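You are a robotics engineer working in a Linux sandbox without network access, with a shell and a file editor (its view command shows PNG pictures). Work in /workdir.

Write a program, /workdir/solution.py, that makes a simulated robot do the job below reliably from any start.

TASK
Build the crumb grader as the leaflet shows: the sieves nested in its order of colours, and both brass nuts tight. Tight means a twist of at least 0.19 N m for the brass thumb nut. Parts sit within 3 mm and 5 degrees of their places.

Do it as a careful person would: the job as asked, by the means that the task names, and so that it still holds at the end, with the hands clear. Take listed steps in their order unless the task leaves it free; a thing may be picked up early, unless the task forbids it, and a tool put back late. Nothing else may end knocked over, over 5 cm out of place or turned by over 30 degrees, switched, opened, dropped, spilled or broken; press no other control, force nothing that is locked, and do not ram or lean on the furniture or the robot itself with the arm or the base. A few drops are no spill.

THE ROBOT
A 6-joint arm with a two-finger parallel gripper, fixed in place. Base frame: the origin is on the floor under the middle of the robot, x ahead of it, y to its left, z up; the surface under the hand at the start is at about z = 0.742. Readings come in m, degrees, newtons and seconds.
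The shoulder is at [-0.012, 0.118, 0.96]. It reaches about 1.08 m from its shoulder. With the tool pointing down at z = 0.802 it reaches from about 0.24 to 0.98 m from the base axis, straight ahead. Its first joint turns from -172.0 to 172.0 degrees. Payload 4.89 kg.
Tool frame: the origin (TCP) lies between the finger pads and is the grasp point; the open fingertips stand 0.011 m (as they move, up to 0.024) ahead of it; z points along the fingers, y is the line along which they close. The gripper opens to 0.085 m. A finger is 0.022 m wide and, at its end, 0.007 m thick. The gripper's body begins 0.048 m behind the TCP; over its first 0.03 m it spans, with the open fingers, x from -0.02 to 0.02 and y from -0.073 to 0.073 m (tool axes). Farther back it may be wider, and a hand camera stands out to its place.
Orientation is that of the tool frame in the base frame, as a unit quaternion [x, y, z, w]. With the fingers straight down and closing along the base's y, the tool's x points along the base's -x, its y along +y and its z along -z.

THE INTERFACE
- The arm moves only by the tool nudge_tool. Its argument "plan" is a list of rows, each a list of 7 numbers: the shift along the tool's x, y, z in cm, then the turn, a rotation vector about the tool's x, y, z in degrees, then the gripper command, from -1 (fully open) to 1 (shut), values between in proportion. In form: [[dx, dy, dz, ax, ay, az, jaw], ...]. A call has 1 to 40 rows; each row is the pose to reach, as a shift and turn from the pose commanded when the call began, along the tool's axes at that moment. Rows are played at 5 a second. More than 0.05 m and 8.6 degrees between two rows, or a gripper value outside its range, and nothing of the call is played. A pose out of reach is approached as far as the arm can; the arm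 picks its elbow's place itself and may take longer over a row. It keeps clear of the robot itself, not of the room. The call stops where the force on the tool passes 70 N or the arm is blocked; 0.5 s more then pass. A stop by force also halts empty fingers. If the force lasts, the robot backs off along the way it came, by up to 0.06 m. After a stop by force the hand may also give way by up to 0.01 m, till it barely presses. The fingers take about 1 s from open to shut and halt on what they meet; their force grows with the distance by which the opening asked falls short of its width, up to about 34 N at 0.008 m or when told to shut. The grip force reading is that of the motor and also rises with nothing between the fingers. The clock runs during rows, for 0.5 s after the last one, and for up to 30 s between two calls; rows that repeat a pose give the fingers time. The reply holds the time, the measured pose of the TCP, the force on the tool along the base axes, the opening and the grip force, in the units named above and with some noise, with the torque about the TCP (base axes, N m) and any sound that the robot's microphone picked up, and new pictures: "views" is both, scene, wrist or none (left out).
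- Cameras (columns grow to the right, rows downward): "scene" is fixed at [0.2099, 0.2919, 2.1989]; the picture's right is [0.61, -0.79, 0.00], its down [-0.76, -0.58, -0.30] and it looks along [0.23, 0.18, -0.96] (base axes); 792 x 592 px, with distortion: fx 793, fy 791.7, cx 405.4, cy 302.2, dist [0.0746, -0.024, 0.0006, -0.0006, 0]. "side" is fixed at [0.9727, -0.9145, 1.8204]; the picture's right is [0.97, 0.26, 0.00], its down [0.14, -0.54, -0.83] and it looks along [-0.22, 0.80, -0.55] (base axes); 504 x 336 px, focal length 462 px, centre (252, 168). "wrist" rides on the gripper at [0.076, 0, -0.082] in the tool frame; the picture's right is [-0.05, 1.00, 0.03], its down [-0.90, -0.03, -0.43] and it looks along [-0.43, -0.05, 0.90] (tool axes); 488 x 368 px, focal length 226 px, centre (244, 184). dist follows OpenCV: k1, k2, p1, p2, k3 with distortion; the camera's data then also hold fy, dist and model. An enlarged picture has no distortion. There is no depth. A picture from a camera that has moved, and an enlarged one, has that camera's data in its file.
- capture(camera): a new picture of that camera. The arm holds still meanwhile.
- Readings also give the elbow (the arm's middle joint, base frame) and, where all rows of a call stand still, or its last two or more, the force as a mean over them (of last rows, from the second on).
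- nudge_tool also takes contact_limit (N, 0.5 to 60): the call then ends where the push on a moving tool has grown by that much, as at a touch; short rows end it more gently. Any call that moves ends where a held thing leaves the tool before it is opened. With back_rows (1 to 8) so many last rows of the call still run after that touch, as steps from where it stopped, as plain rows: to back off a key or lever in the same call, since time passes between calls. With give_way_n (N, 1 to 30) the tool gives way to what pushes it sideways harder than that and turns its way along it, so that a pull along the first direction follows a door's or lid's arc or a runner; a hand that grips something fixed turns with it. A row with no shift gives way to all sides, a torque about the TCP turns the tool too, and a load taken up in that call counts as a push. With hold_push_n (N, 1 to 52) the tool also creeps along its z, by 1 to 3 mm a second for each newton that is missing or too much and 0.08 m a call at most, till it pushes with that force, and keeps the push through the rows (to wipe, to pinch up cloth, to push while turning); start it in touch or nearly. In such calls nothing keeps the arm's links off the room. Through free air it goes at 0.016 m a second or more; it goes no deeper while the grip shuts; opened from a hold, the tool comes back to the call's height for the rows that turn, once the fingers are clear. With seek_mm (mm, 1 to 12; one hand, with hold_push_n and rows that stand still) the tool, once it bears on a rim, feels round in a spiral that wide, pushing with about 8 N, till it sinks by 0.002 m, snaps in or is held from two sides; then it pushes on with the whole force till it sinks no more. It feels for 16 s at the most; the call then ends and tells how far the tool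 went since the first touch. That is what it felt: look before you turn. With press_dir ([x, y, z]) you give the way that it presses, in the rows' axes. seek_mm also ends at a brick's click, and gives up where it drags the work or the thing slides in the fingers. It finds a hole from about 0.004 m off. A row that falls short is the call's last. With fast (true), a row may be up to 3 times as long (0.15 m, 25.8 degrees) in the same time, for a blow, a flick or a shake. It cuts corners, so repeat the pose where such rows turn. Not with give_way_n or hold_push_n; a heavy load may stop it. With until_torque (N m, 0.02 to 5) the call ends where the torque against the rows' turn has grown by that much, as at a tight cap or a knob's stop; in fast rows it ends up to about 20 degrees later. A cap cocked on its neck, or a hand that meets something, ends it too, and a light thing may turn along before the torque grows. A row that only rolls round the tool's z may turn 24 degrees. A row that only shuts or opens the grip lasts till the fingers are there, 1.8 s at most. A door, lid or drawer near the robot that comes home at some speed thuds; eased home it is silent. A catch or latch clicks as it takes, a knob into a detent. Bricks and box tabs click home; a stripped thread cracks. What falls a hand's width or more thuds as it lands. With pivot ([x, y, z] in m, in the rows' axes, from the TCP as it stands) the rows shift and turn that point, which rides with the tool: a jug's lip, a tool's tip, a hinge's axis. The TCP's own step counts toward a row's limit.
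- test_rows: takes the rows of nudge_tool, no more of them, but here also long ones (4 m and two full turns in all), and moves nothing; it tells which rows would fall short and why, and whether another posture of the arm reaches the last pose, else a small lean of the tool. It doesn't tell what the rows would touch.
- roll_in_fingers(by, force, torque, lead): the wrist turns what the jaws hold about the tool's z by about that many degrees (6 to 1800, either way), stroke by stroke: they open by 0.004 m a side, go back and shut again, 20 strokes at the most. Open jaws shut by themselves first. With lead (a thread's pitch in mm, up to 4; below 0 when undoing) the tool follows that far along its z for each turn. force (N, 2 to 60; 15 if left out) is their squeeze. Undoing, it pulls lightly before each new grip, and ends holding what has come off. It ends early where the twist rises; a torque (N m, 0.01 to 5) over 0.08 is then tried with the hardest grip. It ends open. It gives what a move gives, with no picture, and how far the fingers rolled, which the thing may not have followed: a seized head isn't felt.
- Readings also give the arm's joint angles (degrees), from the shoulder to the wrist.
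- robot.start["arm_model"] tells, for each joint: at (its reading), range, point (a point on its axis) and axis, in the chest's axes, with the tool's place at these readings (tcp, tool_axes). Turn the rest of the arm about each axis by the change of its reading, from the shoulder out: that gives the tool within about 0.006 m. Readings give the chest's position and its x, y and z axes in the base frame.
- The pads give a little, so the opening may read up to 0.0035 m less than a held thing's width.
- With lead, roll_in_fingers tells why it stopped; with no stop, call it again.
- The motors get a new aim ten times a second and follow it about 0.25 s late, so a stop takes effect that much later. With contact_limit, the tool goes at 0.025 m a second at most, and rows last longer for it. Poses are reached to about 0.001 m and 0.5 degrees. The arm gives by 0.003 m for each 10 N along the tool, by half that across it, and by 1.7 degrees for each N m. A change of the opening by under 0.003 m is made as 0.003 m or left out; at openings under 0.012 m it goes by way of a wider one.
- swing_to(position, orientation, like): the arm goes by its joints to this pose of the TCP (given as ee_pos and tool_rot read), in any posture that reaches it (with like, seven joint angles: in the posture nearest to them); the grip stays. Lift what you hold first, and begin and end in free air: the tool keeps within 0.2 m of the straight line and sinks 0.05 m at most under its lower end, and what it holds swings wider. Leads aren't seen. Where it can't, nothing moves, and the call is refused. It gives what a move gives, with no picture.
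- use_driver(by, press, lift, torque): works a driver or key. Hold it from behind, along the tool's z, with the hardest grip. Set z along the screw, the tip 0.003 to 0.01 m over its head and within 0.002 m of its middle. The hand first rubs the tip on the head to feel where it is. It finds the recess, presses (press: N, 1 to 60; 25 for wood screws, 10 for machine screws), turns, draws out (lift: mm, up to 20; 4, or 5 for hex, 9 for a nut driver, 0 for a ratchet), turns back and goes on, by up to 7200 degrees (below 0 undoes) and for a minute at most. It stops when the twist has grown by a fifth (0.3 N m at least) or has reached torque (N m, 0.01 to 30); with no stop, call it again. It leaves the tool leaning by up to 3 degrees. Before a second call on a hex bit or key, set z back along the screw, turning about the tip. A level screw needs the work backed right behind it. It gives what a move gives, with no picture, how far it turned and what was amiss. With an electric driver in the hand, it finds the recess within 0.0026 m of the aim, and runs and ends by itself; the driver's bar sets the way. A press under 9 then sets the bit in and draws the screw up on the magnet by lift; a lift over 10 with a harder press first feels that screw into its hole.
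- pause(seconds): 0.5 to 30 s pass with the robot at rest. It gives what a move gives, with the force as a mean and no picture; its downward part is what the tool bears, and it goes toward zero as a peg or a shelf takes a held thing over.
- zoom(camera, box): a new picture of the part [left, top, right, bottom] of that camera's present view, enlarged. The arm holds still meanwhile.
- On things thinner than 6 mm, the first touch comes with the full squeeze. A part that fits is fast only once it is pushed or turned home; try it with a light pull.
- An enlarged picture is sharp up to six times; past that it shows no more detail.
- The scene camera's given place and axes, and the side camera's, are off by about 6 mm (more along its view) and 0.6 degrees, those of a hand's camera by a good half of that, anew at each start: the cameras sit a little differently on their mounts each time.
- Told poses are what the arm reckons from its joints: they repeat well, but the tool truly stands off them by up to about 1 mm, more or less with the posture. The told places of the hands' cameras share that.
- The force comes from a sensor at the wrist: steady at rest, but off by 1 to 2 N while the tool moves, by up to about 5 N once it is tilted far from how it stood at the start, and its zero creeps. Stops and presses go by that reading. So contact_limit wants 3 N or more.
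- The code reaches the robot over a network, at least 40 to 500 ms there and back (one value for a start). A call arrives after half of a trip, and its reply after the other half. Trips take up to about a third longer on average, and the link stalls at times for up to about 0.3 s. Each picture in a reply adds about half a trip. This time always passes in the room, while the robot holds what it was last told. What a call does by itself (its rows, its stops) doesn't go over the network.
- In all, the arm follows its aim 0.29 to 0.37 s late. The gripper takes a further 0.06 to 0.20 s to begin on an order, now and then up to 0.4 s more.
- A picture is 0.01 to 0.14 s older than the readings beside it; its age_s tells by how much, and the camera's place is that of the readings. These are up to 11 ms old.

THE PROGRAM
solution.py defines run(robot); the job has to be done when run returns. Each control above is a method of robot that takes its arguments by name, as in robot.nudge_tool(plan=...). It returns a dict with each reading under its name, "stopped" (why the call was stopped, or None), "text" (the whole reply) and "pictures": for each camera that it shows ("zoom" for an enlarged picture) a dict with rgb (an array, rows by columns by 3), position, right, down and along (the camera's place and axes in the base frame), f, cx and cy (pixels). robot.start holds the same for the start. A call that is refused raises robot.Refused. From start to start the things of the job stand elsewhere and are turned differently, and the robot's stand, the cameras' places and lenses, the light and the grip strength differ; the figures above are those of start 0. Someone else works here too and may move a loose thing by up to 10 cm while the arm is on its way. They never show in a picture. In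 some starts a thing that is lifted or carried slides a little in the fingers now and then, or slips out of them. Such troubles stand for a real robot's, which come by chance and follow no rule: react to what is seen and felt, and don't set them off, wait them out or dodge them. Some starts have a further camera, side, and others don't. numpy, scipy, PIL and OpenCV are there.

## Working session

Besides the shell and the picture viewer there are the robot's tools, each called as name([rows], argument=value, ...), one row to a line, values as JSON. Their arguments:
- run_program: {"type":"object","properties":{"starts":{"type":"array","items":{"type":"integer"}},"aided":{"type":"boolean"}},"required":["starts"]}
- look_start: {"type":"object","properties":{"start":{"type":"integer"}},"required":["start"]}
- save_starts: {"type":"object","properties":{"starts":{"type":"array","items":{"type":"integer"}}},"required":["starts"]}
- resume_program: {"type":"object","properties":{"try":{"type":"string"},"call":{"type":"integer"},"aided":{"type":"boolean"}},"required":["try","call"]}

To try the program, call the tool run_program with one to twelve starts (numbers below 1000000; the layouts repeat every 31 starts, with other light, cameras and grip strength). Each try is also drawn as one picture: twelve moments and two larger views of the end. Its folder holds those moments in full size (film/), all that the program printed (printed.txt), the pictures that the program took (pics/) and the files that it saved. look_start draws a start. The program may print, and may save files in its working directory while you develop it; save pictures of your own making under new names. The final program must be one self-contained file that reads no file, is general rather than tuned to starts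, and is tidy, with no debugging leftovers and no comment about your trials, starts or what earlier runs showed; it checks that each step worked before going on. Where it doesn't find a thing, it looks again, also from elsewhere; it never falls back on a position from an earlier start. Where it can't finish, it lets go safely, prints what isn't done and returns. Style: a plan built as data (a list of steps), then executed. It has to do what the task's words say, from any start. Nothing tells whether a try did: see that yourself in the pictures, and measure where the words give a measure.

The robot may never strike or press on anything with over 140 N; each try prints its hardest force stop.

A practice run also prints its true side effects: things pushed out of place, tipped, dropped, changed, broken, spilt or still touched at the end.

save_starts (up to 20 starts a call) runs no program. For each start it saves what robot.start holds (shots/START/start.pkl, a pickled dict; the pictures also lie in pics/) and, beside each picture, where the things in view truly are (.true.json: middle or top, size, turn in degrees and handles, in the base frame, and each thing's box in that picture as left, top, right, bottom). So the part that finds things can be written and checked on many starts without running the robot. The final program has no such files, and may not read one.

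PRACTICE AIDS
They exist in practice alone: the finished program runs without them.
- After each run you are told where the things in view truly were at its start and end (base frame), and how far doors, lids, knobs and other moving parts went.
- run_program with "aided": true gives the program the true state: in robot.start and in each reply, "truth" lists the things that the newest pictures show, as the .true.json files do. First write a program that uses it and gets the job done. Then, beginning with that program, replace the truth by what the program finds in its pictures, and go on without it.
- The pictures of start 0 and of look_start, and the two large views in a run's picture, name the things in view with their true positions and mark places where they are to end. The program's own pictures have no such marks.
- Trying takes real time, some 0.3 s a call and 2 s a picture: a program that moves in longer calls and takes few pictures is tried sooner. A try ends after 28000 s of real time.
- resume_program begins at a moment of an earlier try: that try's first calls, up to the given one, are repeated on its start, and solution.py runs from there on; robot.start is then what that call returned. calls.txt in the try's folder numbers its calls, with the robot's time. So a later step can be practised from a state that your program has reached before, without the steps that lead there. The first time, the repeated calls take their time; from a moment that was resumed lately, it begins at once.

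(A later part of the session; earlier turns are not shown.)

```bash
cd /workdir && cat src/65_job.py
```

```text
# ---------------------------------------------------------------- handling the parts

def grasps(shape, pose):
    """Every (cost, tool pose) that pinches a part; upright ones cost least."""
    corners = [(x, y * (shape.width / 2 + 0.007), fingertip(shape.width)) for x in (-0.011, 0.011) for y in (-1, 1)]
    for cost, place, yaw, tips in shape.holds():
        for lean, tip in itertools.product((0, 8, -8, 15, -15, 22, -22, 29, -29, 36, -36, 43, -43, 50, -50), tips):
            tool = pointing_down((0, 0, 0), yaw, lean, tip)
            slant = np.hypot(lean, tip)
            tool[2, 3] = max(shape.floor - 0.0001 * slant, 0.0015) - carry(tool, corners)[:, 2].min()
            tool[:2, 3] = place[:2] - tool[:2, 2] * (place[2] - tool[2, 3]) / tool[2, 2]
            yield cost + slant + abs(lean) / 2 + 20 * (lean != 0), pose @ tool


class Job(Survey):
    def best_grasp(self, part, choices=None):
        """Of the grasps of a part, the best one that the arm has room for; or None."""
        hand, shape = self.hand, part.shape
        space, roll = self.space(shape.gap, part), hand.angles[5]
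        best, least = None, np.inf
        for cost, pose in sorted(choices or grasps(shape, part.pose), key=lambda grasp: grasp[0]):
            if cost > least:
                break
            angles = hand.arm.joints(shifted(pose, part.doubt * unit(pose[:3, 3] - hand.arm.base)))
            if angles is not None:
                room = space.room_at(pose, shifted(pose, LIFT * UP), *(pose @ frame((0, 0, -back)) for back in (0.02, 0.045)))
                cost += abs(angles[5] - shape.roll) / 40 + abs(angles[5] - roll) / 60
                cost += 300 * max(0.025 - room, 0) + 8000 * max(0.004 - room, 0)
                if room > -0.002 and cost < least:
                    best, least = pose, cost
        return best

    def close_look(self, part):
        """Measures a part from just short of its grasp, or else from above; False if it isn't there."""
        grasp = self.best_grasp(part)
        if grasp is None or not self.travel_to_any(grasp @ frame((ahead, 0, -back)) for back in (0.11, 0.08, 0.14)
                                                   for ahead in (carry(inverse(grasp), part.place)[0] - 0.02, 0)):
            self.look_down_on(part.place, 0.2)
        view = self.hand.wrist_view(bounds(part.shape, part.pose, 0.012))
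        if part.place[2] > self.table + 0.003:
            return self.measure(part, view)
        return self.spot(part, view, part.place, 0.025, 0.001)

    def measure(self, part, view):
        """Corrects the pose of a part that need not stand level; False if it isn't there."""
        play = np.array([0.008, 0.008, 0.006, 10, 10, part.shape.play[5]])
        pose, share = fit_loose(self.screened(view, part), part.shape, part.pose, part.pose, play / 8, play)
        if share > 0.55:
            part.pose, part.doubt = pose, 0.001
        return share > 0.55

    def measure_grip(self):
        """Sees how the held part lies in the fingers."""
        hand, shape = self.hand, self.held.shape
        pose, pinch = hand.pose @ self.grip, hand.pose @ frame((0, 0, fingertip(shape.width) - 0.007))
        if abs(hand.opening - shape.width) < 0.007:
            view = self.screened(hand.wrist_view(bounds(shape, pose, 0.008)), self.held)
            pose, share = fit_loose(view, shape, pose, pinch, shape.play / 5, shape.play)
            if share > 0.55:
                self.grip = inverse(hand.pose) @ pose
                return
        raise Trouble(f"the {self.held.name} is not in the fingers as it should be")

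    def locate(self, part):
        self.hand.open_to(WIDE_OPEN)
        for _ in range(4):
            if part.pose is not None and self.close_look(part):
                return
            self.search(part)
        raise Trouble(f"the {part.name} could not be measured")

    def free_table(self, places, *without):
        """For places on the table: the gap to the nearest thing, and how far each lies outside the known table."""
        known = cv2.convexHull(np.array(self.ground, np.float32)[:, :2].copy())
        gaps = [solid.distance(carry(inverse(pose), places)) - doubt
                for pose, solids, doubt in self.bodies(*without) for solid in solids]
        return np.min(gaps, axis=0), np.array([-cv2.pointPolygonTest(known, tuple(place[:2]), True) for place in places])

    def drags(self, part):
        """Ways to drag a part to where it can be held well, short ones first: (tool pose in its hook, shift)."""
        shape, space = part.shape, self.space(0.001, part)
        good = [(cost, pose) for cost, pose in grasps(shape, part.pose) if cost == 0]
        hooks = [pointing_down((0, 0, 0), yaw, lean) for lean in (28, -28, 38, -38, 48, -48) for yaw in range(0, 360, 20)]
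        hooks = [shifted(tool, carry(part.pose, shape.hook) - carry(tool, (-0.011 * np.sign(tool[2, 0]), 0, fingertip(0))))
                 for tool in hooks]
        for length, bearing in itertools.product((0.04, 0.06, 0.08, 0.11, 0.14, 0.17, 0.21), range(0, 360, 15)):
            way = frame(turn=(0, 0, bearing))[:3, 0]
            swept = np.vstack([carry(part.pose, shape.hull[::2, :3]) + far * way for far in np.arange(length, 0.01, -0.02)])
            free, outside = self.free_table(swept, part)
            if free.min() > 0.012 and outside.mean() < 0.04 and self.best_grasp(
                    part, [(cost, shifted(pose, (length - 0.02) * way)) for cost, pose in good]) is not None:
                for tool in hooks:
                    poses = [shifted(tool, far * way + high * UP) for far in np.linspace(0, length, 4) for high in (0, LIFT)]
                    if tool[:3, 2] @ way < 0.1 and space.room_at(*poses) > 0.005:
                        yield tool, length * way

    def drag(self, part, tool, shift):
        hand = self.hand
        hand.open_to(0)
        self.travel(shifted(tool, LIFT * UP))
        hand.settle(shifted(tool, 0.015 * UP))
        if hand.feel(tool, 4, 0.002) < 0.003:
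            hand.feel(shifted(tool, shift), 10)
            part.pose, part.doubt = shifted(part.pose, (hand.pose - tool)[:3, 3] * [1, 1, 0]), 0.006
        hand.move(shifted(hand.pose, LIFT * UP), 0.01)

    def take(self, part):
        hand = self.hand
        for drags_left in (2, 1, 0):
            self.locate(part)
            grasp = self.best_grasp(part)
            awkward = grasp is None or not part.shape.held_well(inverse(grasp) @ part.pose)
            drag = drags_left and awkward and part.shape.hook and next(self.drags(part), None)
            if not drag:
                break
            self.drag(part, *drag)
        if grasp is None:
            raise Trouble(f"the {part.name} can't be reached")
        hand.open_to(part.shape.gap)
        near = grasp @ frame((0, 0, -0.035))
        self.travel(near)
        hand.move(near)
        if hand.feel(grasp, 5) > 0.003:
            hand.move(near)
            raise Trouble(f"the fingers met something on their way to the {part.name}")
        hand.settle(grasp)
        hand.open_to(0)
        self.held, self.grip = part, part.shape.squared(inverse(hand.pose) @ part.pose)
        try:
            self.measure_grip()
        except Trouble:
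            self.let_go()
            raise
        hand.move(shifted(hand.pose, LIFT * UP), 0.01)

    def placing(self, seats, height):
        """Of the (cost, pose) pairs for the held part, the pose that the arm comes down to best; or None."""
        space, roll = self.space(), self.hand.angles[5]
        bare = Space(self.hand.arm, self.table, self.bodies(), self.held.shape.gap)
        best, least = None, np.inf
        for cost, seat in seats:
            tool = seat @ inverse(self.grip)
            angles = self.hand.arm.joints(tool)
            if angles is not None and cost < least:
                room = min(space.room_at(shifted(tool, height * UP)) + 0.01, bare.room_at(tool, tool @ frame((0, 0, -0.04))))
                cost += abs(angles[5] - roll) / 60 + abs(angles[5] - self.held.shape.roll) / 50 + 500 * max(0.02 - room, 0)
                if room > 0.0005 and cost < least:
                    best, least = seat, cost
        return best

    def let_go(self):
        hand, part = self.hand, self.held
        part.pose, self.held = hand.pose @ self.grip, None
        hand.open_to(part.shape.gap - 0.004)
        hand.move(hand.pose @ frame((0, 0, -0.04)), 0.01)

    def set_aside(self):
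        """Stands the held part on a free patch of table where it can be taken upright."""
        hand, part = self.hand, self.held
        now = hand.pose @ self.grip
        places = np.array([self.middle + [x, y, 0] for x in spread(0.6, 0.02) for y in spread(0.6, 0.02)])
        reach = norm((places - hand.arm.base)[:, :2])
        free, outside = self.free_table(places + 0.008 * UP)
        free -= part.shape.radius
        costs = 30 * norm(places - now[:3, 3]) + 300 * np.maximum(0.045 - free, 0) + 100 * np.maximum(outside, 0)
        good = np.flatnonzero((reach > 0.42) & (reach < 0.87) & (outside < 0.04) & (free > 0.01))
        seats = [(costs[index] + abs(turn) / 30, frame(places[index], (0, 0, heading(now[:3, 0]) + turn)))
                 for index in sorted(good, key=costs.__getitem__)[:150] for turn in (0, 25, -25)]
        seat = self.placing(seats, LIFT)
        if seat is None:
            raise Trouble(f"there is no room to put the {part.name} down")
        self.travel(shifted(seat @ inverse(self.grip), LIFT * UP))
        with contextlib.suppress(Trouble):
            self.measure_grip()
        tool = seat @ inverse(self.grip)
        hand.feel(shifted(tool, 0.008 * UP), 4)
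        hand.feel(shifted(tool, -0.002 * UP), 3, 0.0012)
        self.let_go()
        part.pose = seat

    def over_seat(self, height):
        """The tool pose that has the held part so far short of entering its seat."""
        part = self.held
        return shifted(self.stand.pose @ part.seat @ inverse(self.grip), (part.shape.entry + height) * UP)

    def put(self):
        """Carries the held part to its seat and lowers it till it bears there. False if the grip won't do for that."""
        hand, part = self.hand, self.held
        shape = part.shape
        seat = self.placing([(0, self.stand.pose @ part.seat @ frame(turn=(0, 0, turn))) for turn in shape.turns], LIFT)
        if seat is None or not shape.held_well(self.grip):
            return False
        part.seat = inverse(self.stand.pose) @ seat
        for stop_short in (True, False):
            self.travel(self.over_seat(0.012), stop_short)
            self.measure_grip()
            if not shape.held_well(self.grip):
                return False
        self.check_stand()
        self.travel(self.over_seat(0.004))
        hand.settle(self.over_seat(0.003))
        hand.feel(self.over_seat(-shape.entry - 0.004), 4, 0.0012)
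        if carry(inverse(self.stand.pose @ part.seat) @ hand.pose, self.grip[:3, 3])[2] > 0.0028:
            hand.move(self.over_seat(0.012), 0.004)
            raise Trouble(f"the {part.name} did not go into its seat")
        return True

    def bring(self, part):
        """Ends with the part on its seat, still held. A part that lies badly in the fingers is taken anew."""
        for _ in range(4):
            if not self.held:
                self.take(part)
            if self.put():
                return
            self.set_aside()
        raise Trouble(f"no good grip on the {part.name} was found")

    def check_seat(self, part):
        part.pose = seat = self.stand.pose @ part.seat
        seen = self.measure(part, self.hand.wrist_view(bounds(part.shape, seat, 0.008)))
        if not seen or norm(part.place - seat[:3, 3]) > 0.003 or angle_between(part.pose[:3, 2], UP) > 4:
            raise Trouble(f"the {part.name} does not sit in its place")

    def stack(self, name, seat):
        part = self.parts[name]
        part.seat = seat
        self.bring(part)
        self.let_go()
        self.check_seat(part)
        part.pose, part.doubt, part.seated = self.stand.pose @ part.seat, 0.0, True

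    # ------------------------------------------------------------ the nuts

    def start_nut(self, name, seat):
        """Sets a nut on its post and turns it under a light push till a light pull shows that the thread has taken."""
        hand, part = self.hand, self.parts[name]
        part.seat = seat
        self.bring(part)
        post, turn = hand.pose @ self.grip, min(240, 160 - hand.angles[5])
        poses = [post @ frame(turn=(0, 0, -angle)) @ inverse(self.grip) for angle in np.arange(0, turn, 7.5)]
        stopped = hand.play(poses, hold_push_n=4)
        pressed = hand.pose
        hand.move(shifted(pressed, 0.0035 * UP), 0.001)
        if stopped or hand.pose[2, 3] - pressed[2, 3] > 0.0012:
            hand.move(self.over_seat(0.012), 0.004)
            raise Trouble(f"the {name} did not take its thread")
        self.held, part.doubt, part.seated = None, 0.0, True
        self.sink(part, part.shape.lead * turn / 360)
        hand.open_to(part.shape.gap)

    def sink(self, part, depth):
        part.seat = shifted(part.seat, -depth * UP)
        part.pose = self.stand.pose @ part.seat

    def gauge(self, part):
        """Sees how high a nut stands on its post."""
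        self.check_stand()
        self.check_seat(part)
        self.sink(part, self.table + part.seat[2, 3] - part.place[2])

    def straddle(self, part, roll):
        """Brings the open fingers round a nut on its post, upright and with the wrist rolled so far."""
        hand, shape = self.hand, part.shape

        def round_it(roll, above=0.0):
            place = part.place + (shape.floor + fingertip(shape.width) + 0.002 + above) * UP
            bearing = heading(place - hand.arm.base) + 170
            return pointing_down(place, bearing + hand.arm.joints(pointing_down(place, bearing))[5] - roll)

        def away():
            return norm((hand.pose - round_it(0))[:3, 3])

        if away() > 0.008:
            hand.open_to(shape.gap)
            hand.move(shifted(hand.pose, max((round_it(0, 0.035) - hand.pose)[2, 3], 0) * UP))
            self.travel(round_it(np.clip(hand.angles[5], -150, 150), 0.035))
            self.check_stand()
            if away() > 0.04 or hand.feel(round_it(hand.angles[5]), 5) > 0.003:
                raise Trouble(f"the fingers did not get round the {part.name}")
        hand.move(round_it(hand.angles[5]))
        hand.roll(roll - hand.angles[5])
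        hand.settle(round_it(roll))

    def pinch(self, part):
        self.hand.open_to(0)
        if abs(self.hand.opening - part.shape.width) > 0.005:
            raise Trouble(f"the {part.name} is not between the fingers")

    def run_down(self, name, height):
        """Turns a nut down to a height on its post, or till it is snug."""
        hand, part = self.hand, self.parts[name]
        lead, stops = part.shape.lead, 0
        for _ in range(16):
            self.straddle(part, -150)
            self.gauge(part)
            left = (part.seat[2, 3] - height) / lead * 360
            if left < 90 or stops == 2:
                return
            self.pinch(part)
            stops = stops + 1 if hand.roll(min(left, 300), lead, 20 if left > 900 else 10, until_torque=0.11) else 0
            self.sink(part, lead * (hand.angles[5] + 150) / 360)
            hand.open_to(part.shape.gap)
        raise Trouble(f"the {name} does not go down its post")

    def tighten(self, name):
        """Turns a snug nut in short strokes till the wrist feels a good twist at their ends.

        The stand is loose: the hand bears down on it meanwhile, and stops where it is seen to turn along.
        """
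        hand, part = self.hand, self.parts[name]
        self.straddle(part, -150)
        idle, before, twists = hand.reading["torque"][2], self.stand.pose, []
        self.pinch(part)
        hand.bear_down(0.004)
        while len(twists) < 24 and angle_between(self.stand.pose[:3, 0], self.home[:3, 0]) < 22:
            hand.roll(12 if len(twists) > 1 and max(twists) < 0.1 else 4, part.shape.lead, 2.5)
            twists.append(hand.reading["torque"][2] - idle)
            self.check_stand(search=False)
            along = angle_between(self.stand.pose[:3, 0], before[:3, 0]) > 2.5
            if len(twists) > 1 and (along or np.mean(twists[-3:]) > 1.5 * TIGHT):
                break
        hand.open_to(part.shape.gap)
        if sum(sorted(twists)[-2:]) / 2 < 1.1 * TIGHT:
            raise Trouble(f"the {name} is not tight")

    # ------------------------------------------------------------ when a step fails, and at the end

    def recover(self):
        """Gets the hand empty and into free air."""
        hand, part = self.hand, self.held
        if part:
            hand.open_to(0)
            if hand.opening > max(part.shape.width - 0.02, 0.001):
                return self.set_aside()
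            pose, self.held = hand.pose @ self.grip, None
            part.pose, part.doubt = frame((*pose[:2, 3], self.table), (0, 0, heading(pose[:3, 0]))), 0.006
        elif hand.jaw == 1:
            hand.open_to(hand.opening + 0.015)
        hand.feel(hand.pose @ frame((0, 0, -0.03)), 8)

    def withdraw(self):
        hand = self.hand
        if self.held:
            self.set_aside()
        hand.feel(hand.pose @ frame((0, 0, -0.04)), 8)
        next(self.overviews(), None)
```

```bash
cd /workdir && cat src/60_survey.py src/50_route.py
```

```text
# ---------------------------------------------------------------- finding the things

@dataclass(eq=False)
class Thing:
    name: str
    shape: object
    pose: np.ndarray = None
    doubt: float = 0.006
    seat: np.ndarray = None
    seated: bool = False

    @property
    def place(self):
        return self.pose[:3, 3]


def bounds(shape, pose, slack):
    """Points round a part, for framing it in a picture."""
    slack = max(slack + 0.006, 0.045 - shape.radius)
    return np.vstack([carry(pose, shape.hull[:, :3]) + slack * way for way in np.vstack([np.eye(3), -np.eye(3)])])


def fit_loose(view, shape, pose, pivot, leeway, search):
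    """Fits a part that may have shifted and turned (six values, in the pivot's frame): (pose, share)."""
    local = inverse(pivot) @ pose

    def arrange(values):
        return [pivot @ frame(values[:3], values[3:]) @ local]

    best = fit_edges([view], shape, arrange, np.zeros(6), leeway)
    chance = np.random.default_rng(0)
    for scope in (0.4, 1, 1):
        if best[1] > 0.8:
            break
        values = np.zeros(6)
        for shrink, blur in ((1, 0.0016), (0.4, 0.001), (0.15, 0.0005)):
            trials = values + chance.uniform(-1, 1, (2000, 6)) * search * scope * shrink
            poses = [arrange(trial)[0] for trial in trials]
            chosen = best_pose(view, shape, arrange(values)[0], poses, blur)
            values = next(trial for trial, other in zip(trials, poses) if other is chosen)
        best = max(best, fit_edges([view], shape, arrange, values, leeway), key=lambda fit: fit[1])
    return arrange(best[0])[0], best[1]


class Survey:
    """Knows where the things are, and moves the arm among them."""

    def __init__(self, robot):
        self.hand = Hand(robot)
        self.table = TABLE_HEIGHT
        self.stand, self.leaflet = Thing("stand", Stand(0.96)), Thing("leaflet", None)
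        self.parts, self.order = {}, []
        self.held = self.grip = self.home = None
        self.overview = []
        self.ground = []
        camera = View(robot.start["pictures"]["scene"])
        self.middle = camera.at_height(camera.size / 2, self.table)

    @property
    def seated(self):
        return sorted((part for part in self.parts.values() if part.seated), key=lambda part: part.seat[2, 3])

    # ------------------------------------------------------------ moving

    def bodies(self, *without):
        """What the arm has to keep clear of: (pose, solids, doubt)."""
        things = [thing for thing in (self.stand, *self.parts.values())
                  if thing.pose is not None and thing is not self.held and thing not in without]
        bodies = [(thing.pose, thing.shape.solids, thing.doubt) for thing in things]
        if self.leaflet.pose is None:
            return bodies + [(frame(self.hand.arm.base * [1, 1, 0]), [Tube(2, 0, self.table + 0.3, 0.28)], 0)]
        return bodies + [(*body, self.leaflet.doubt) for body in self.leaflet.shape.bodies(self.leaflet.pose)]

    def space(self, opening=None, without=None):
        load = None
        if self.held:
            load = np.c_[carry(self.grip, self.held.shape.hull[:, :3]), self.held.shape.hull[:, 3]]
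        return Space(self.hand.arm, self.table, self.bodies(without), opening or self.hand.opening, load)

    def travel(self, pose, stop_short=False):
        """Goes round the things to a pose. Near the stand a load goes by feel, or stops short there."""
        hand, space = self.hand, self.space()
        poses = space.route(hand.angles, pose)
        near = [False] * len(poses)
        if self.held:
            space.bodies = [(thing.pose, thing.shape.solids, 0) for thing in (self.stand, *self.seated)]
            near = [space.room_at(pose) < 0.035 for pose in poses]
        for close, stretch in itertools.groupby(zip(near, poses), key=lambda pair: pair[0]):
            if close and stop_short:
                return
            stopped = hand.play([pose for _, pose in stretch], **({"contact_limit": 6} if close else {}))
            if stopped:
                raise Trouble(stopped)

    def travel_to_any(self, poses):
        """Goes to the first of the poses that is free."""
        space = self.space()
        pose = next((pose for pose in poses if space.room_at(pose) > 0.008), None)
        if pose is not None:
            self.travel(pose)
        return pose is not None

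    def look_down_on(self, point, distance):
        roll = self.hand.angles[5]
        rolls = sorted(range(-150, 151, 30), key=lambda other: abs(other - roll))
        return self.travel_to_any(self.hand.looking_at(point, distance + more, roll, lean)
                                  for lean in (0, -15, 15, -30, 30, -45) for more in (0, 0.06, 0.14) for roll in rolls)

    # ------------------------------------------------------------ looking

    def screened(self, view, *without):
        """The view, knowing what the other things hide in it."""
        view = copy.copy(view)
        if self.leaflet.pose is not None:
            view.screens = view.screens + self.leaflet.shape.bodies(self.leaflet.pose)[:1]
        things = self.seated + [self.stand] * (self.stand.pose is not None)
        view.screens = view.screens + [(thing.pose, thing.shape.solids) for thing in things if thing not in without]
        if self.held and self.held not in without:
            view.screens.append((self.hand.pose @ self.grip, self.held.shape.solids))
        return view

    def overviews(self):
        """Views of the whole table, each with the arm drawn in to another side."""
        hand = self.hand
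        bearing = heading(self.middle - hand.arm.base)
        side = 1 if heading(hand.pose[:3, 3] - hand.arm.base) > bearing else -1
        for swing in (35 * side, -35 * side, 0):
            place = carry(frame(hand.arm.base * [1, 1, 0], (0, 0, bearing + 12 + swing)), (0.36, 0, self.table))
            if self.travel_to_any(pointing_down(place + height * UP, bearing + swing + 170) for height in (0.2, 0.35)):
                yield hand.scene_view()

    def hand_views(self, centre):
        """Wide views from the hand, over a place and ever farther round it."""
        places = [centre + [x, y, 0] for x in spread(0.5, 0.25) for y in spread(0.5, 0.25)]
        for place in sorted(places, key=lambda place: norm(place - centre)):
            if norm(place - self.middle) < 0.5 and self.look_down_on(place, 0.34):
                yield self.hand.wrist_view()

    def find_stand_and_leaflet(self):
        hand = self.hand
        hand.move(shifted(hand.pose, max(self.table + 0.35 - hand.pose[2, 3], 0) * UP), 0.03)
        for view in itertools.chain(self.overviews(), self.hand_views(self.middle)):
            self.overview.append(view)
            if len(self.overview) == 1:
                continue
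            stands = [(seen.shows(carry(pose, self.stand.shape.outline[:, :3])).mean(), pose) for seen in self.overview[-2:]
                      for pose in find(seen, self.stand.shape, self.middle, 0.55, 3, 0.08)[:1]]
            if stands and self.stand.pose is None:
                self.stand.pose, self.stand.doubt = max(stands, key=lambda stand: stand[0])[1], 0.03
            if self.stand.pose is not None and self.locate_leaflet(0.045):
                return
        raise Trouble("the stand and the leaflet were not both found")

    def locate_leaflet(self, doubt):
        fits = [fit for view in self.overview for fit in leaflet_fits(view, self.stand.place)]
        share, shape, pose = max(fits, key=lambda fit: fit[0], default=(0, None, None))
        if share > 0.45:
            self.leaflet = Thing("leaflet", shape, pose, doubt)
        return share > 0.45

    def stand_view(self, slack):
        shape = self.stand.shape
        points = np.vstack([rectangle(95 * shape.mm + slack, 65 * shape.mm + slack, 0)]
                           + [circle(0.01 + slack, shape.height, x) for x in shape.posts])
        return self.hand.wrist_view(carry(self.stand.pose, points[:, :3]))

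    def calibrate(self):
        """Sees the stand from near and far, for its pose and scale and the errors of the joints and the hand's camera."""
        hand, stand, sights = self.hand, self.stand, []
        viewpoints = [(0, 0, 0.48, 14), (0, -22, 0.3, 14), (-75, -18, 0.46, 5), (-160, 0, 0.28, 14), (-160, 0, 0.48, 20),
                      (-80, 12, 0.29, 14), (0, 12, 0.46, 5), (80, 12, 0.29, 20), (160, 0, 0.48, 8), (80, -15, 0.3, 14)]
        for roll, lean, distance, aside in viewpoints * 2:
            if len(sights) < 8 and self.travel_to_any(hand.looking_at(stand.place, distance + more, roll, lean * share, aside)
                                                      for share in (1, 0.5, 0) for more in (0, 0.03, -0.04, 0.07, -0.09)):
                view = self.stand_view(0.008 if sights else 0.04)
                poses = (find(view, stand.shape, stand.place, 0.13, 1, 0.08)
                         or find(hand.wrist_view(), stand.shape, stand.place, 0.2, 2, 0.08))
                if poses:
                    moved = norm(poses[0][:3, 3] - stand.place) > (0.025 if sights else 0.06)
                    sights = [] if moved else sights + [(view, hand.angles, poses[0])]
                    stand.pose, stand.doubt = poses[0], 0.015
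                if len(sights) == 8 and not self.solve_calibration(sights):
                    sights = sights[4:]
        if len(sights) < 8:
            raise Trouble("the stand could not be measured")

    def solve_calibration(self, sights):
        hand, shape, guess = self.hand, self.stand.shape, self.stand.pose

        def unpack(values):
            pose = guess @ frame(values[:3], (0, 0, values[3]))
            return pose, 1 + values[4], frame(values[5:8], values[8:11]), np.r_[0, values[11:], 0]

        def arrange(values):
            pose, size, wrist_error, joint_error = unpack(values)
            return [view.pose @ inverse(hand.correction(angles, joint_error) @ view.pose @ wrist_error)
                    @ pose @ scaled(size) for view, angles, _ in sights]

        def centre_misses(values):
            centre = (0, 0, 20 * shape.mm)
            misses = [view.project(carry(pose, centre)) - view.project(carry(seen, centre))
                      for (view, _, seen), pose in zip(sights, arrange(values))]
            return np.r_[np.ravel(misses), values / leeway]

        leeway = np.array([0.02, 0.02, 0.02, 2, 0.04] + [0.003, 0.003, 0.005] + [0.3] * 3 + [0.04] * 4)
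        values = least_squares(centre_misses, np.zeros(15), x_scale=leeway).x
        values, share = fit_edges([sight[0] for sight in sights], shape, arrange, values, leeway, (8, 6, 4, 3, 2, 2))
        if share < 0.8:
            return False
        pose, size, hand.wrist_error, hand.joint_error = unpack(values)
        self.stand.shape, self.stand.pose, self.stand.doubt = Stand(1000 * shape.mm * size), pose, 0.0
        self.home = pose
        self.table = self.middle[2] = pose[2, 3]
        return True

    def align_scene(self):
        """Corrects the scene camera by where it sees the measured stand."""
        hand, stand = self.hand, self.stand
        self.overview = list(itertools.islice(self.overviews(), 2))
        marks = stand.shape.outline[:, :3]
        for view in sorted(self.overview, key=lambda view: -view.shows(carry(stand.pose, marks)).mean()):
            for pose in find(view, stand.shape, stand.place, 0.1, 1, 0.02):
                seen, true = (unit(carry(inverse(view.pose) @ either, marks)) for either in (pose, stand.pose))
                change = frame(turn=Rotation.align_vectors(true, seen)[0].as_rotvec(degrees=True))
                hand.scene_error = hand.scene_error @ change
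                for each in self.overview:
                    each.pose = each.pose @ change
                return self.locate_leaflet(0.008)
        raise Trouble("the scene camera does not show the stand where it was measured")

    def find_parts(self):
        stand = self.stand
        scale = 1000 * stand.shape.mm
        shapes = {"pan": Ring(scale, "grey"), **{f"{colour} sieve": Ring(scale, colour) for colour in HUES},
                  "lid": Lid(scale), "clamp bar": Bar(scale), "first nut": Nut(scale), "second nut": Nut(scale)}
        self.parts = {name: Thing(name, shape) for name, shape in shapes.items()}
        self.ground = [stand.place, *carry(self.leaflet.pose, self.leaflet.shape.panel(0, 0, 1, 1, 2))]
        for part in self.parts.values():
            any(self.spot(part, view, self.middle, 0.65, 0.006) for view in self.overview)

    def spot(self, part, view, centre, half, doubt):
        """Looks in a view for a part that lies on the table, and notes where it is."""
        others = [other for other in self.parts.values() if other is not part and other.pose is not None]
        for pose in find(self.screened(view), part.shape, np.r_[centre[:2], self.table], half, 3 + int(20 * half)):
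            taken = [other for other in others if norm(other.place - pose[:3, 3]) < 0.012]
            if not taken and self.stand.shape.solids[0].distance(carry(inverse(self.stand.pose), pose[:3, 3])) > 0.005:
                part.pose, part.doubt = pose, doubt
                self.ground.append(part.place)
                return True
        return False

    def read_leaflet(self):
        hand, leaflet = self.hand, self.leaflet
        corners = carry(leaflet.pose, leaflet.shape.panel(0, 0, 1, 1, 2))

        def views():
            yield hand.scene_view(corners)
            for _ in self.overviews():
                yield hand.scene_view(corners)
            for back in (0.0, 0.08, -0.08):
                place = carry(leaflet.pose, (0, -back, 0.33))
                if self.travel_to_any(pointing_down(place, heading(-leaflet.pose[:3, 1]), lean) for lean in (-25, -10, 0)):
                    yield hand.wrist_view(corners)

        self.order = next(filter(None, (read_order(view, leaflet.shape, leaflet.pose) for view in views())), None)
        if not self.order:
            raise Trouble("the leaflet could not be read")

    def search(self, part):
        """Finds a part that is not where it was expected."""
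        centre = self.middle if part.pose is None else np.r_[part.place[:2], self.table]
        part.pose = None
        if self.spot(part, self.hand.wrist_view(), centre, 0.2, 0.003):
            return
        for view in itertools.chain(self.overviews(), self.hand_views(centre)):
            if self.spot(part, view, self.middle, 0.65, 0.006):
                return
        raise Trouble(f"the {part.name} is nowhere to be seen")

    def check_stand(self, search=True):
        """Sees that the stand is where it was measured, and follows it if it is not."""
        stand, seated = self.stand, self.seated
        shape = Stand(1000 * stand.shape.mm, [(part.seat[:3, 3], part.shape) for part in seated])
        tips = [(x, 0, shape.height) for x in shape.posts]
        pose, share = fit_level(self.screened(self.hand.wrist_view(), stand, *seated), shape, stand.pose)
        if share < 0.6:
            views = (self.screened(view, stand, *seated) for view in (self.hand_views(stand.place) if search else ()))
            pose = next((pose for view in views for pose in find(view, shape, stand.place, 0.15)), None)
            if pose is None:
                raise Trouble("the stand is not to be seen in its place")
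            pose = pose @ frame(turn=(0, 0, 180 * (pose[:3, 0] @ stand.pose[:3, 0] < 0)))
        if norm(carry(pose, tips) - carry(stand.pose, tips)).max() > (0.0012 if share > 0.85 else 0.003):
            stand.pose = pose
            for part in seated:
                part.pose = pose @ part.seat


# ---------------------------------------------------------------- keeping clear of things

class Space:
    """The free room for the arm, with the jaws at one opening and a load (balls in the tool frame) in them.

    Bodies are (pose, solids, doubt): the doubt is how far a body may stand off its pose.
    """
    MARGIN = 0.012

    def __init__(self, arm, table, bodies, opening, load=None):
        self.arm, self.table, self.loaded = arm, table, load is not None
        self.bodies = bodies
        self.balls = np.vstack([gripper_balls(opening), finger_balls(opening)] + [load] * self.loaded)
        links = [np.linspace(0.06, 0.07, 8), np.full(3, 0.07), np.r_[0.07, np.full(16, 0.042), 0.062],
                 [0.062, 0.05, 0.05, 0.062], [0.062, 0.05, 0.058]]
        self.link_steps = [len(radii) for radii in links]
        self.radii = np.concatenate(links + [self.balls[:, 3]])
        self.off_table = sum(self.link_steps) + len(gripper_balls(opening))

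    def clearance(self, postures):
        """For each set of joint angles, the least gap to a body or (fingers and load apart) to the table."""
        poses, corners = (np.array(values) for values in zip(*map(self.arm.chain, postures)))
        shoulder = self.arm.base + self.arm.shoulder_side * unit(corners[:, 0] - corners[:, 1])
        corners = [shoulder, *corners.swapaxes(0, 1)]
        links = [np.linspace(*link, axis=1) for link in zip(corners, corners[1:], self.link_steps)]
        centres = np.concatenate(links + [carry(poses, self.balls[:, :3])], axis=1)
        gaps = np.full(centres.shape[:2], 1.0)
        gaps[:, :self.off_table] = centres[:, :self.off_table, 2] - self.table
        for pose, solids, doubt in self.bodies:
            local = carry(inverse(pose), centres)
            for solid in solids:
                gaps = np.minimum(gaps, solid.distance(local) - doubt)
        return (gaps - self.radii).min(1)

    def room_at(self, *poses):
        """The least clearance at these poses; -1 if one is out of reach."""
        postures = [self.arm.joints(pose) for pose in poses]
        return -1.0 if any(angles is None for angles in postures) else self.clearance(postures).min()

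    def leg(self, start, end, step):
        """Postures from start to end on which the TCP swings round the base and its height changes evenly."""
        ends = np.array([self.arm.chain(angles)[0][:3, 3] for angles in (start, end)]) - self.arm.base
        radii, bearings = norm(ends[:, :2]), np.arctan2(ends[:, 1], ends[:, 0])
        change = end - start
        length = np.hypot(norm(ends[1] - ends[0]), 0.5 * radii.max() * np.ptp(bearings))
        turn = norm([change[0] - change[5], change[1] + change[2] - change[3], change[4], 0.7 * change[0]])
        postures = []
        for share in np.linspace(0, 1, 2 + int(max(length / step, turn / 7))):
            angles = start + share * change
            radius, bearing, height = (first + share * (last - first) for first, last in (radii, bearings, ends[:, 2]))
            pose = self.arm.chain(angles)[0]
            pose[:3, 3] = self.arm.base + [radius * np.cos(bearing), radius * np.sin(bearing), height]
            solved = self.arm.joints(pose)
            postures.append(angles if solved is None else solved)
        return postures

    def stations(self, start, end):
        """Postures at which a route may turn: over its ends, round them and drawn in toward the base."""
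        poses = []
        heights = start[2, 3], end[2, 3]
        for pose in (start, end):
            inward = (self.arm.base - pose[:3, 3]) * [1, 1, 0]
            upright = pointing_down(pose[:3, 3], heading(pose[:3, 0]))
            for height in (*heights, pose[2, 3] + 0.05, *(self.table + np.array([0.14, 0.23, 0.36]))):
                rise = max(height - pose[2, 3], 0) * UP
                poses += [shifted(pose, rise + way * unit(inward)) for way in (0, 0.07, 0.18)]
                poses += [shifted(upright, rise + inward - radius * unit(inward)) for radius in (0.4, 0.6)]
            for turn, height in itertools.product(range(0, 360, 30), heights):
                poses.append(shifted(pose, carry(frame(turn=(0, 0, turn)), (0.15, 0, height - pose[2, 3]))))
        postures = [angles for angles in map(self.arm.joints, poses) if angles is not None]
        return list(np.unique(np.round(postures, 2), axis=0))

    def route(self, start, goal):
        """Poses for the shortest clear way from a posture to a pose. A load is kept low."""
        end = self.arm.joints(goal)
        if end is None:
            raise Trouble("that place is out of reach")
        stations = self.stations(self.arm.chain(start)[0], goal)
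        nodes = [start, end] + [angles for angles, gap in zip(stations, self.clearance(stations)) if gap > 0.003]
        needed = np.minimum(self.clearance(nodes) - 0.002, self.MARGIN)
        places = np.array([self.arm.chain(angles)[0][:3, 3] for angles in nodes])
        queue, reached = [(0.0, 0.0, [0])], set()
        while queue:
            _, cost, way = heapq.heappop(queue)
            here = way[-1]
            if here in reached or (here and self.clearance(self.leg(nodes[way[-2]], nodes[here], 0.012)).min()
                                   < needed[way[-2:]].min()):
                continue
            if here == 1:
                return self.poses_along([nodes[index] for index in way])
            reached.add(here)
            for there in set(range(len(nodes))) - reached:
                height = (places[here, 2] + places[there, 2]) / 2 - self.table
                total = cost + 0.02 + (norm(places[there] - places[here]) * (1 + 8 * height * self.loaded)
                                       + 20 * (self.MARGIN - needed[there]) * (there != 1))
                heapq.heappush(queue, (total + norm(places[1] - places[there]), total, way + [there]))
        raise Trouble("there is no clear way")

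    def poses_along(self, stations):
        step = 0.025 if self.loaded else 0.04
        poses = [self.arm.chain(stations[0])[0]]
        for start, end in zip(stations, stations[1:]):
            for angles in self.leg(start, end, step)[1:] + [end]:
                poses += between(poses[-1], self.arm.chain(angles)[0], 0.046, 8.0)
        return poses[1:]
```

```bash
cd /workdir && cat dbg.py dbg_hooks.py b_back.py b_curve.py lg.sh ev.sh tw.py ed.py; ls runs | tail -40
```

```text
# ======== dev only ========
import time as _time, pickle as _pickle, functools as _ft, traceback as _tb
np.set_printoptions(precision=4,suppress=True,linewidth=220)
_D=dict(depth=0,n=0,job=None,img=0,t=0.0,truth=None,robot=None)
_LOG=open('log.txt','w')
def _log(*a): print('%4d %6.1f %s'%(_D['n'],_D['t'],'  '*_D['depth'])+' '.join(str(x) for x in a),flush=True,file=_LOG)
def _p(P):
    if P is None: return 'None'
    return '[%.1f %.1f %.1f|yaw%.1f tilt%.1f]'%(*(P[:3,3]*1000),heading(P[:3,0]),min(angle_between(P[:3,2],UP),angle_between(P[:3,2],-UP)))
def _s(x):
    if isinstance(x,Thing): return x.name
    if isinstance(x,np.ndarray): return _p(x) if x.shape==(4,4) else str(x) if x.size<7 else 'arr'
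    if isinstance(x,(bool,np.bool_,str,int,type(None))): return str(x)
    if isinstance(x,float): return '%.4f'%x
    return type(x).__name__
def _overlay(view,shape,pose,tag):
    im=np.ascontiguousarray(view.rgb[...,::-1]); k=1
    if pose is not None:
        rows=visible_edges(view,shape,pose)
        if len(rows):
            px,n=edge_pixels(view,rows,pose); q,_,w=find_edges(view,rows,pose,2)
            for a,b,c,r in zip(px,q,w,rows):
                cv2.circle(im,tuple(int(v) for v in np.round(a*8)),8,(0,255,0) if c>.3*r[10] and norm(a-b)<1.2 else (255,0,255),-1,cv2.LINE_AA,3)
    cv2.putText(im,'%d %s'%(_D['n'],tag),(4,16),0,.55,(0,255,255),2); _D['img']+=1
    cv2.imwrite('o%03d_%03d.jpg'%(_D['n'],_D['img']),im)
class _Robot:
    def __init__(s,r): s._r=r; s.start=r.start; s.Refused=r.Refused
    def __getattr__(s,name):
        f=getattr(s._r,name)
        def g(**k):
            _D['n']+=1; r=f(**k); _D['t']=r.get('time_s',_D['t'])
            if r.get('truth'): _D['truth']=r['truth']; _watch()
            opts={a:b for a,b in k.items() if a!='plan'}
            if name not in('zoom','capture') and (opts or r.get('stopped') or name!='nudge_tool' or 'sound' in r['text'] or norm(r['contact_force'])>6):
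                extra=[l for l in r['text'].split('\n') if l.split(':')[0] not in('time_s','ee_pos','tool_rot','contact_force','torque','opening','grasp_force','joint angles','elbow',"joints allow a turn about the tool's z of",'chest position','chest axes')]
                _log('.',name,opts,'z%.1f'%(1000*r['ee_pos'][2]),'F',r['contact_force'],'T',r['torque'],'op%.1f'%(1000*r['opening']),'g',r['grasp_force'],' / '.join(extra))
            return r
        return g
def _wrap(cls,name,after=None):
    if not hasattr(cls,name): return
    f=getattr(cls,name)
    @_ft.wraps(f)
    def g(self,*a,**k):
        if cls is Job: _D['job']=self
        t0=_time.process_time(); head=name+'('+','.join(map(_s,a))+')'
        if not after: _log(head)
        _D['depth']+=1
        try: r=f(self,*a,**k)
        except Trouble as e:
            _D['depth']-=1; _log('!!',head,e); raise
        _D['depth']-=1
        if after: _log(head,'->',_s(r),after(self,r,*a),'cpu%.1f'%(_time.process_time()-t0))
        return r
    setattr(cls,name,g)
def _true(part,P):
    T=_D['truth']
    if not T or P is None: return ''
    T=T['things'] if isinstance(T,dict) else T
    key={'pan':'bottom pan','lid':'sieve lid','stand':'sieve stand'}.get(part.name,'brass thumb nut' if 'nut' in part.name else part.name)
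    c=carry(P,(0,0,part.shape.height/2)); T=[t for t in T if t['name']==key]
    if not T: return '(no truth)'
    t=min(T,key=lambda t:norm(c-t['centre'])); return 'ERR %s truetilt %s yaw %s'%(np.round(1000*(c-t['centre']),1),t['tilt'],t['yaw'])
exec(open('/workdir/dbg_hooks.py').read())
_run=run
def _save(job,tag):
    h=job.hand; r=h.robot; h.robot=None; ov=job.overview; job.overview=[]
    def enc(o):
        if isinstance(o,(Job,Hand,Arm,Thing,Part,Stand,Leaflet,Tube,Box)): return ('@',type(o).__name__,id(o),{k:enc(v) for k,v in vars(o).items()})
        if isinstance(o,dict): return {k:enc(v) for k,v in o.items() if k!='pictures'}
        if isinstance(o,list): return [enc(v) for v in o]
        return o
    _pickle.dump((enc(job),r.start),open('state_%03d.pkl'%_D['n'],'wb')); h.robot=r; job.overview=ov
def _load(robot,path):
    e,start=_pickle.load(open(path,'rb')); seen={}
    def dec(o):
        if isinstance(o,tuple) and o[:1]==('@',):
            if o[2] not in seen:
                c=globals()[o[1]]; x=seen[o[2]]=c.__new__(c); vars(x).update({k:dec(v) for k,v in o[3].items()})
                if isinstance(x,(Part,Stand)): x.__init__(1000*x.mm,*([x.colour] if c is Ring else []))
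            return seen[o[2]]
        if isinstance(o,dict): return {k:dec(v) for k,v in o.items()}
        if isinstance(o,list): return [dec(v) for v in o]
        return o
    job=dec(e); job.hand.robot=robot
    if 'ee_pos' in robot.start: job.hand.reading=robot.start
    robot.start=start; _D['n']=int(path[-7:-4]); return job
def run(robot):
    robot=_Robot(robot)
    try:
        if 'RESUME' in globals(): resumed(_load(robot,RESUME))
        else: _run(robot)
    except Trouble as e: _log('TROUBLE',e)
    except Exception: _tb.print_exc(file=__import__('sys').stdout)
    _log('END cpu %.0f'%_time.process_time())
for _n in 'find_stand_and_leaflet calibrate find_parts search take drag set_aside put let_go stack start_nut run_down tighten recover withdraw'.split(): _wrap(Job,_n)
def _a_spot(j,r,part,view,*a):
    if not any(view is v for v in j.overview): _overlay(view,part.shape,part.pose,'spot %s %s'%(part.name,r))
    return _p(part.pose)+(_true(part,part.pose) if r else '')
_wrap(Job,'spot',_a_spot)
_wrap(Job,'solve_calibration',lambda j,r,*a:'%s s%.3f %s'%(_p(j.stand.pose),1000*j.stand.shape.mm,_true(j.stand,j.stand.pose)))
_wrap(Job,'locate_leaflet',lambda j,r,*a:_p(j.leaflet.pose))
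_wrap(Job,'read_leaflet',lambda j,r,*a:j.order)
_wrap(Job,'measure_grip',lambda j,r,*a:'grip%s op%.1f %s'%(_p(j.grip),1000*j.hand.opening,_true(j.held,j.hand.pose@j.grip)))
_wrap(Hand,'settle',lambda h,r,P:'miss %s'%np.round(1000*(h.pose[:3,3]-P[:3,3]),1))
_wrap(Hand,'feel',lambda h,r,*a:'')
_fl=fit_loose
def fit_loose(view,shape,*a):
    r=_fl(view,shape,*a); _overlay(view,shape,r[0],'fit %.2f'%r[1]); _log('fit_loose share %.2f'%r[1]); return r
def _saver(name):
    f=getattr(Job,name)
    def g(self,*a):
        _save(self,name); _log('SAVED before',name); return f(self,*a)
    setattr(Job,name,g)
for _n in ('stack','start_nut','run_down','tighten','recover'): _saver(_n)
_wrap(Job,'measure',lambda j,r,p,v:'in stand %s %s'%(_p(inverse(j.stand.pose@(p.seat if p.seat is not None else np.eye(4)))@p.pose),_true(p,p.pose)))
_flv=fit_level
def _cs(j,search=True,f=Job.check_stand):
    def fl(view,shape,pose,*a):
        r=_flv(view,shape,pose,*a); _overlay(view,shape,r[0],'stand %.2f'%r[1]); _log('check_stand %.2f'%r[1],_p(inverse(j.stand.pose)@r[0])); return r
    globals()['fit_level']=fl
    try: f(j,search)
    finally: globals()['fit_level']=_flv
Job.check_stand=_cs

def _things():
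    T=_D['truth'] or []; return T['things'] if isinstance(T,dict) else T
def _nuts():
    T=_things(); s=[t['yaw'] for t in T if t['name']=='sieve stand']
    return 'stand %.0f nuts %s'%(s[0],[(t['yaw']-s[0])%360 for t in T if t['name']=='brass thumb nut']) if s else ''
def _roll(h,deg,lead=0.0,step=20,f=Hand.roll,**k):
    r=f(h,deg,lead,step,**k)
    if step<5: _log('stroke',deg,'T',h.reading['torque'],'F',h.reading['contact_force'],'before:',_nuts())
    return r
Hand.roll=_roll
_last={}
def _watch():
    for t in _things():
        if t['name'] in('sieve stand','grader leaflet'):
            c=np.array(t['centre']); o=_last.setdefault(t['name'],c)
            if norm(c-o)>0.004: _log('!! MOVED',t['name'],np.round(1000*(c-o))); _last[t['name']]=c
def resumed(job):
    hand=job.hand
    for name in ('first nut','second nut'):
        part=job.parts[name]
        job.straddle(part,150); job.gauge(part); a=tr(); job.pinch(part); t=[]
        for deg in [-2]*8+[-40]*7:
            Hand.roll(hand,deg,part.shape.lead,max(2.5,abs(deg)/4)); t.append(round(100*hand.reading['torque'][2]))
        job.sink(part,-part.shape.lead*0.8)
        hand.open_to(part.shape.gap); job.gauge(part); print(name,a,t,tr())
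def resumed(job):
    hand=job.hand
    def strokes(name,N,deg,top):
        part=job.parts[name]
        job.straddle(part,-150 if deg>0 else 150); job.gauge(part); a=tr(); job.pinch(part); t=[]
        for k in range(N):
            Hand.roll(hand,deg,part.shape.lead,max(2.5,abs(deg)/6)); t.append(round(100*hand.reading['torque'][2]))
            if abs(t[-1])>top: break
        job.sink(part,part.shape.lead*deg*len(t)/360)
        hand.open_to(part.shape.gap); job.gauge(part); print(name,a,t,tr(),'h%.2f'%(part.seat[2,3]/part.shape.mm))
        return abs(t[-1])>top
    strokes('first nut',3,-100,60); strokes('first nut',3,-100,60); strokes('first nut',3,-100,60)
    for _ in range(2):
        if strokes('second nut',25,12,45): break
    strokes('second nut',3,-100,90); strokes('second nut',3,-100,60); strokes('second nut',3,-100,60); strokes('second nut',3,-100,60)
    for _ in range(4): strokes('first nut',3,100,60)
    for _ in range(3):
        if strokes('first nut',25,12,45): break
#!/bin/bash
# lg.sh run [from [to]]
awk -v a=${2:-0} -v b=${3:-99999} '($1+0>=a && $1+0<=b) || $1+0==0' runs/$1*/log.txt | grep -v "settle(\|best_grasp\|feel(\|let_go\|SAVED" | sed 's/View,\[[^]]*\],//; s/truetilt/tt/; s/nudge_tool//; s/; the commanded pose is now the measured one//; s/ cpu0.[0-9]//; s/  */ /g' | cut -c1-${W:-200}
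#!/bin/bash
# ev.sh RUNPREFIX : unusual events
for d in runs/$1*; do echo "== $d"; grep -E "!!|search\(|set_aside\(|drag\(|sound|left the tool|-> False|Traceback|check_stand 0\.[0-7]|fit_loose share 0\.[0-6]" $d/log.txt | grep -v "^ *[12][0-9] .*spot" | sed 's/View,\[[^]]*\],//; s/truetilt/tt/; s/nudge_tool//; s/; the commanded pose is now the measured one//; s/ cpu0.[0-9]//; s/  */ /g' | cut -c1-${W:-170} | head -${N:-14}; done
import sys,glob,re
for d in sorted(glob.glob('runs/%s*'%sys.argv[1])):
    out=[];g=''
    for l in open(d+'/log.txt'):
        if 'hold_push' in l: g=re.search(r' g ([0-9.]+)',l).group(1)
        if re.search(r'^ *\d+ +[\d.]+ tighten\(',l): out.append('\n   '+l.split('(')[1][:3]); first=True
        m=re.search(r'stroke (\d+) T \[.*?, .*?, (.*?)\] F \[.*?, .*?, (.*?)\] before: ?(.*)',l)
        if m:
            if first: out.append('{%s}'%m.group(4).replace('.0','').replace('stand ','').replace('nuts ','')+' F%.0f'%float(m.group(3))); first=False
            out.append(('*' if m.group(1)=='12' else '')+str(round(100*float(m.group(2)))))
            last=m
        if out and ('SAVED' in l or 'withdraw' in l) and not first: out.append('F%.0f'%float(last.group(3))); first=True
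    print(d,'grip',g,' '.join(out))
def sub(f,a,b):
    s=open(f).read(); assert s.count(a)==1,(f,a,s.count(a)); open(f,'w').write(s.replace(a,b))
def subfn(f,start,end,new):
    s=open(f).read(); i=s.index(start); j=s.index(end,i) if end else len(s); open(f,'w').write(s[:i]+new+s[j:])
013_start0
014_start0
015_start0
016_start0
017_start1
017_start2
017_start3
018_start13
018_start2
018_start26
018_start3
019_start1
019_start2
019_start3
019_start4
019_start5
019_start6
019_start7
019_start8
020_start1
020_start37
020_start38
020_start4
020_start6
020_start7
021_start6
022_start6
023_start6
024_start4
025_start0
025_start10
025_start11
025_start12
025_start13
025_start6
025_start7
025_start9
026_start12
027_start12
028_start12
```

```bash
cd /workdir && ls runs/019_start4 | grep -v "^o" ; tail -30 runs/019_start4/log.txt | cut -c1-330; tail -5 runs/019_start4/calls.txt; cat runs/028_start12/printed.txt; ls runs/028_start12
```

```text
calls.txt
film
film.png
log.txt
pics
printed.txt
solution.py
state_026.pkl
state_048.pkl
state_070.pkl
state_093.pkl
state_120.pkl
state_141.pkl
state_164.pkl
state_199.pkl
state_223.pkl
state_246.pkl
state_271.pkl
state_298.pkl
state_314.pkl
state_322.pkl
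state_335.pkl
state_346.pkl
 318  713.3   . roll_in_fingers {'by': 270, 'lead': np.float64(1.153661938558935), 'torque': 0.3, 'force': 30} z924.3 F [-1.4, -0.2, -0.9] T [0.03, -0.19, 0.02] op37.6 g 0.0 mean force: [-1.59, -0.24, -0.77] / fingers rolled: 270.0 / strokes: 3
 321  717.6   settle([647.7 69.4 925.4|yaw173.7 tilt0.0]) -> None miss [-0.1  0.3 -0.8] cpu0.0
 322  734.6   . roll_in_fingers {'by': 270, 'lead': np.float64(1.153661938558935), 'torque': 0.3, 'force': 30} z924.6 F [-0.9, 0.0, 0.1] T [0.0, -0.11, 0.03] op37.6 g 0.1 mean force: [-0.88, 0.27, 0.07] / fingers rolled: 46.0 / strokes: 2 / stopped: the twist at the wrist rose to the torque asked for
 322  734.6 SAVED before tighten
 322  734.6 tighten(second nut,tuple)
 326  739.9   check_stand 1.00 [0.1 0.1 0.0|yaw0.4 tilt0.0]
 327  742.8     . nudge_tool {'contact_limit': 5} z924.8 F [0.0, 0.7, -0.2] T [-0.11, 0.02, 0.0] op41.4 g 0.1 
 327  742.8   feel([600.7 -50.6 925.4|yaw157.6 tilt0.0],5) -> 0.0006  cpu0.0
 330  746.3   settle([600.7 -50.6 925.4|yaw160.4 tilt0.0]) -> None miss [-0.   0.2  0.2] cpu0.0
 331  766.4   . roll_in_fingers {'by': 270, 'lead': np.float64(1.153661938558935), 'torque': 0.3, 'force': 30} z924.6 F [-1.1, -0.2, -0.1] T [0.03, -0.14, 0.01] op38.0 g 0.2 mean force: [-1.05, -0.1, -0.02] / fingers rolled: 270.0 / strokes: 3
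 334  770.7   settle([600.7 -50.6 925.4|yaw160.4 tilt0.0]) -> None miss [ 0.2  0.  -0.3] cpu0.0
 335  787.0   . roll_in_fingers {'by': 270, 'lead': np.float64(1.153661938558935), 'torque': 0.3, 'force': 30} z924.8 F [-1.3, 0.5, -0.3] T [-0.07, -0.17, 0.0] op38.0 g 0.0 mean force: [-1.25, 0.43, -0.35] / fingers rolled: 31.0 / strokes: 2 / stopped: the twist at the wrist rose to the torque asked for
 335  787.0 SAVED before tighten
 335  787.0 tighten(first nut,tuple)
 339  792.1   check_stand 0.99 [-0.1 0.2 0.0|yaw0.1 tilt0.0]
 340  795.0     . nudge_tool {'contact_limit': 5} z925.4 F [-0.7, -0.6, 0.2] T [0.1, -0.08, 0.01] op42.2 g 0.0 
 340  795.0   feel([647.7 69.4 925.4|yaw-169.1 tilt0.0],5) -> 0.0006  cpu0.0
 345  801.1   settle([647.7 69.4 925.4|yaw173.7 tilt0.0]) -> None miss [ 0.4 -0.3 -0.6] cpu0.0
 346  813.9   . roll_in_fingers {'by': 270, 'lead': np.float64(1.153661938558935), 'torque': 0.26, 'force': 30} z924.9 F [-0.9, -0.3, -0.3] T [0.03, -0.1, -0.01] op38.0 g 0.1 mean force: [-0.94, -0.05, -0.34] / fingers rolled: 0.0 / strokes: 2 / stopped: the twist at the wrist rose to the torque asked for
 346  813.9 SAVED before tighten
 346  813.9 tighten(second nut,tuple)
 350  819.3   check_stand 1.00 [0.4 0.3 0.0|yaw0.3 tilt0.0]
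 351  822.2     . nudge_tool {'contact_limit': 5} z924.9 F [-1.4, 0.7, -0.4] T [-0.11, -0.19, 0.01] op42.2 g 0.1 
 351  822.2   feel([600.7 -50.6 925.4|yaw158.4 tilt0.0],5) -> 0.0009  cpu0.0
 354  825.7   settle([600.7 -50.6 925.4|yaw160.4 tilt0.0]) -> None miss [ 0.2 -0.2 -0.6] cpu0.0
 355  838.8   . roll_in_fingers {'by': 270, 'lead': np.float64(1.153661938558935), 'torque': 0.26, 'force': 30} z924.7 F [-1.0, -0.2, 0.1] T [0.02, -0.13, 0.01] op37.6 g 0.1 mean force: [-0.77, 0.16, 0.05] / fingers rolled: 0.0 / strokes: 2 / stopped: the twist at the wrist rose to the torque asked for
 355  838.8 withdraw()
 356  841.9     . nudge_tool {'contact_limit': 8} z964.4 F [-0.7, 0.0, -0.1] T [0.0, -0.09, 0.02] op41.4 g 0.2 
 356  841.9   feel([600.6 -50.9 964.8|yaw158.8 tilt0.2],8) -> 0.0006  cpu0.0
 358  844.5 END cpu 46
354 825.7 s nudge_tool
355 838.8 s roll_in_fingers
356 841.9 s nudge_tool
357 844.5 s nudge_tool
358 844.5 s capture
first nut stand -152 nuts [20.0, 185.0] [-24, -19, -26, -28, -26, -18, -15, -17, -14, -6, -6, -3, -4, -2, -3] stand -152 nuts [20.0, 121.0]
second nut stand -152 nuts [20.0, 121.0] [-4, -5, -7, -5, -6, -5, -4, -6, -5, -3, -2, -2, -1, -1, -1] stand -152 nuts [316.0, 121.0]
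calls.txt
film
film.png
log.txt
o506_001.jpg
o507_002.jpg
o525_003.jpg
o526_004.jpg
o530_005.jpg
o536_006.jpg
o537_007.jpg
o555_008.jpg
o556_009.jpg
pics
printed.txt
solution.py
```

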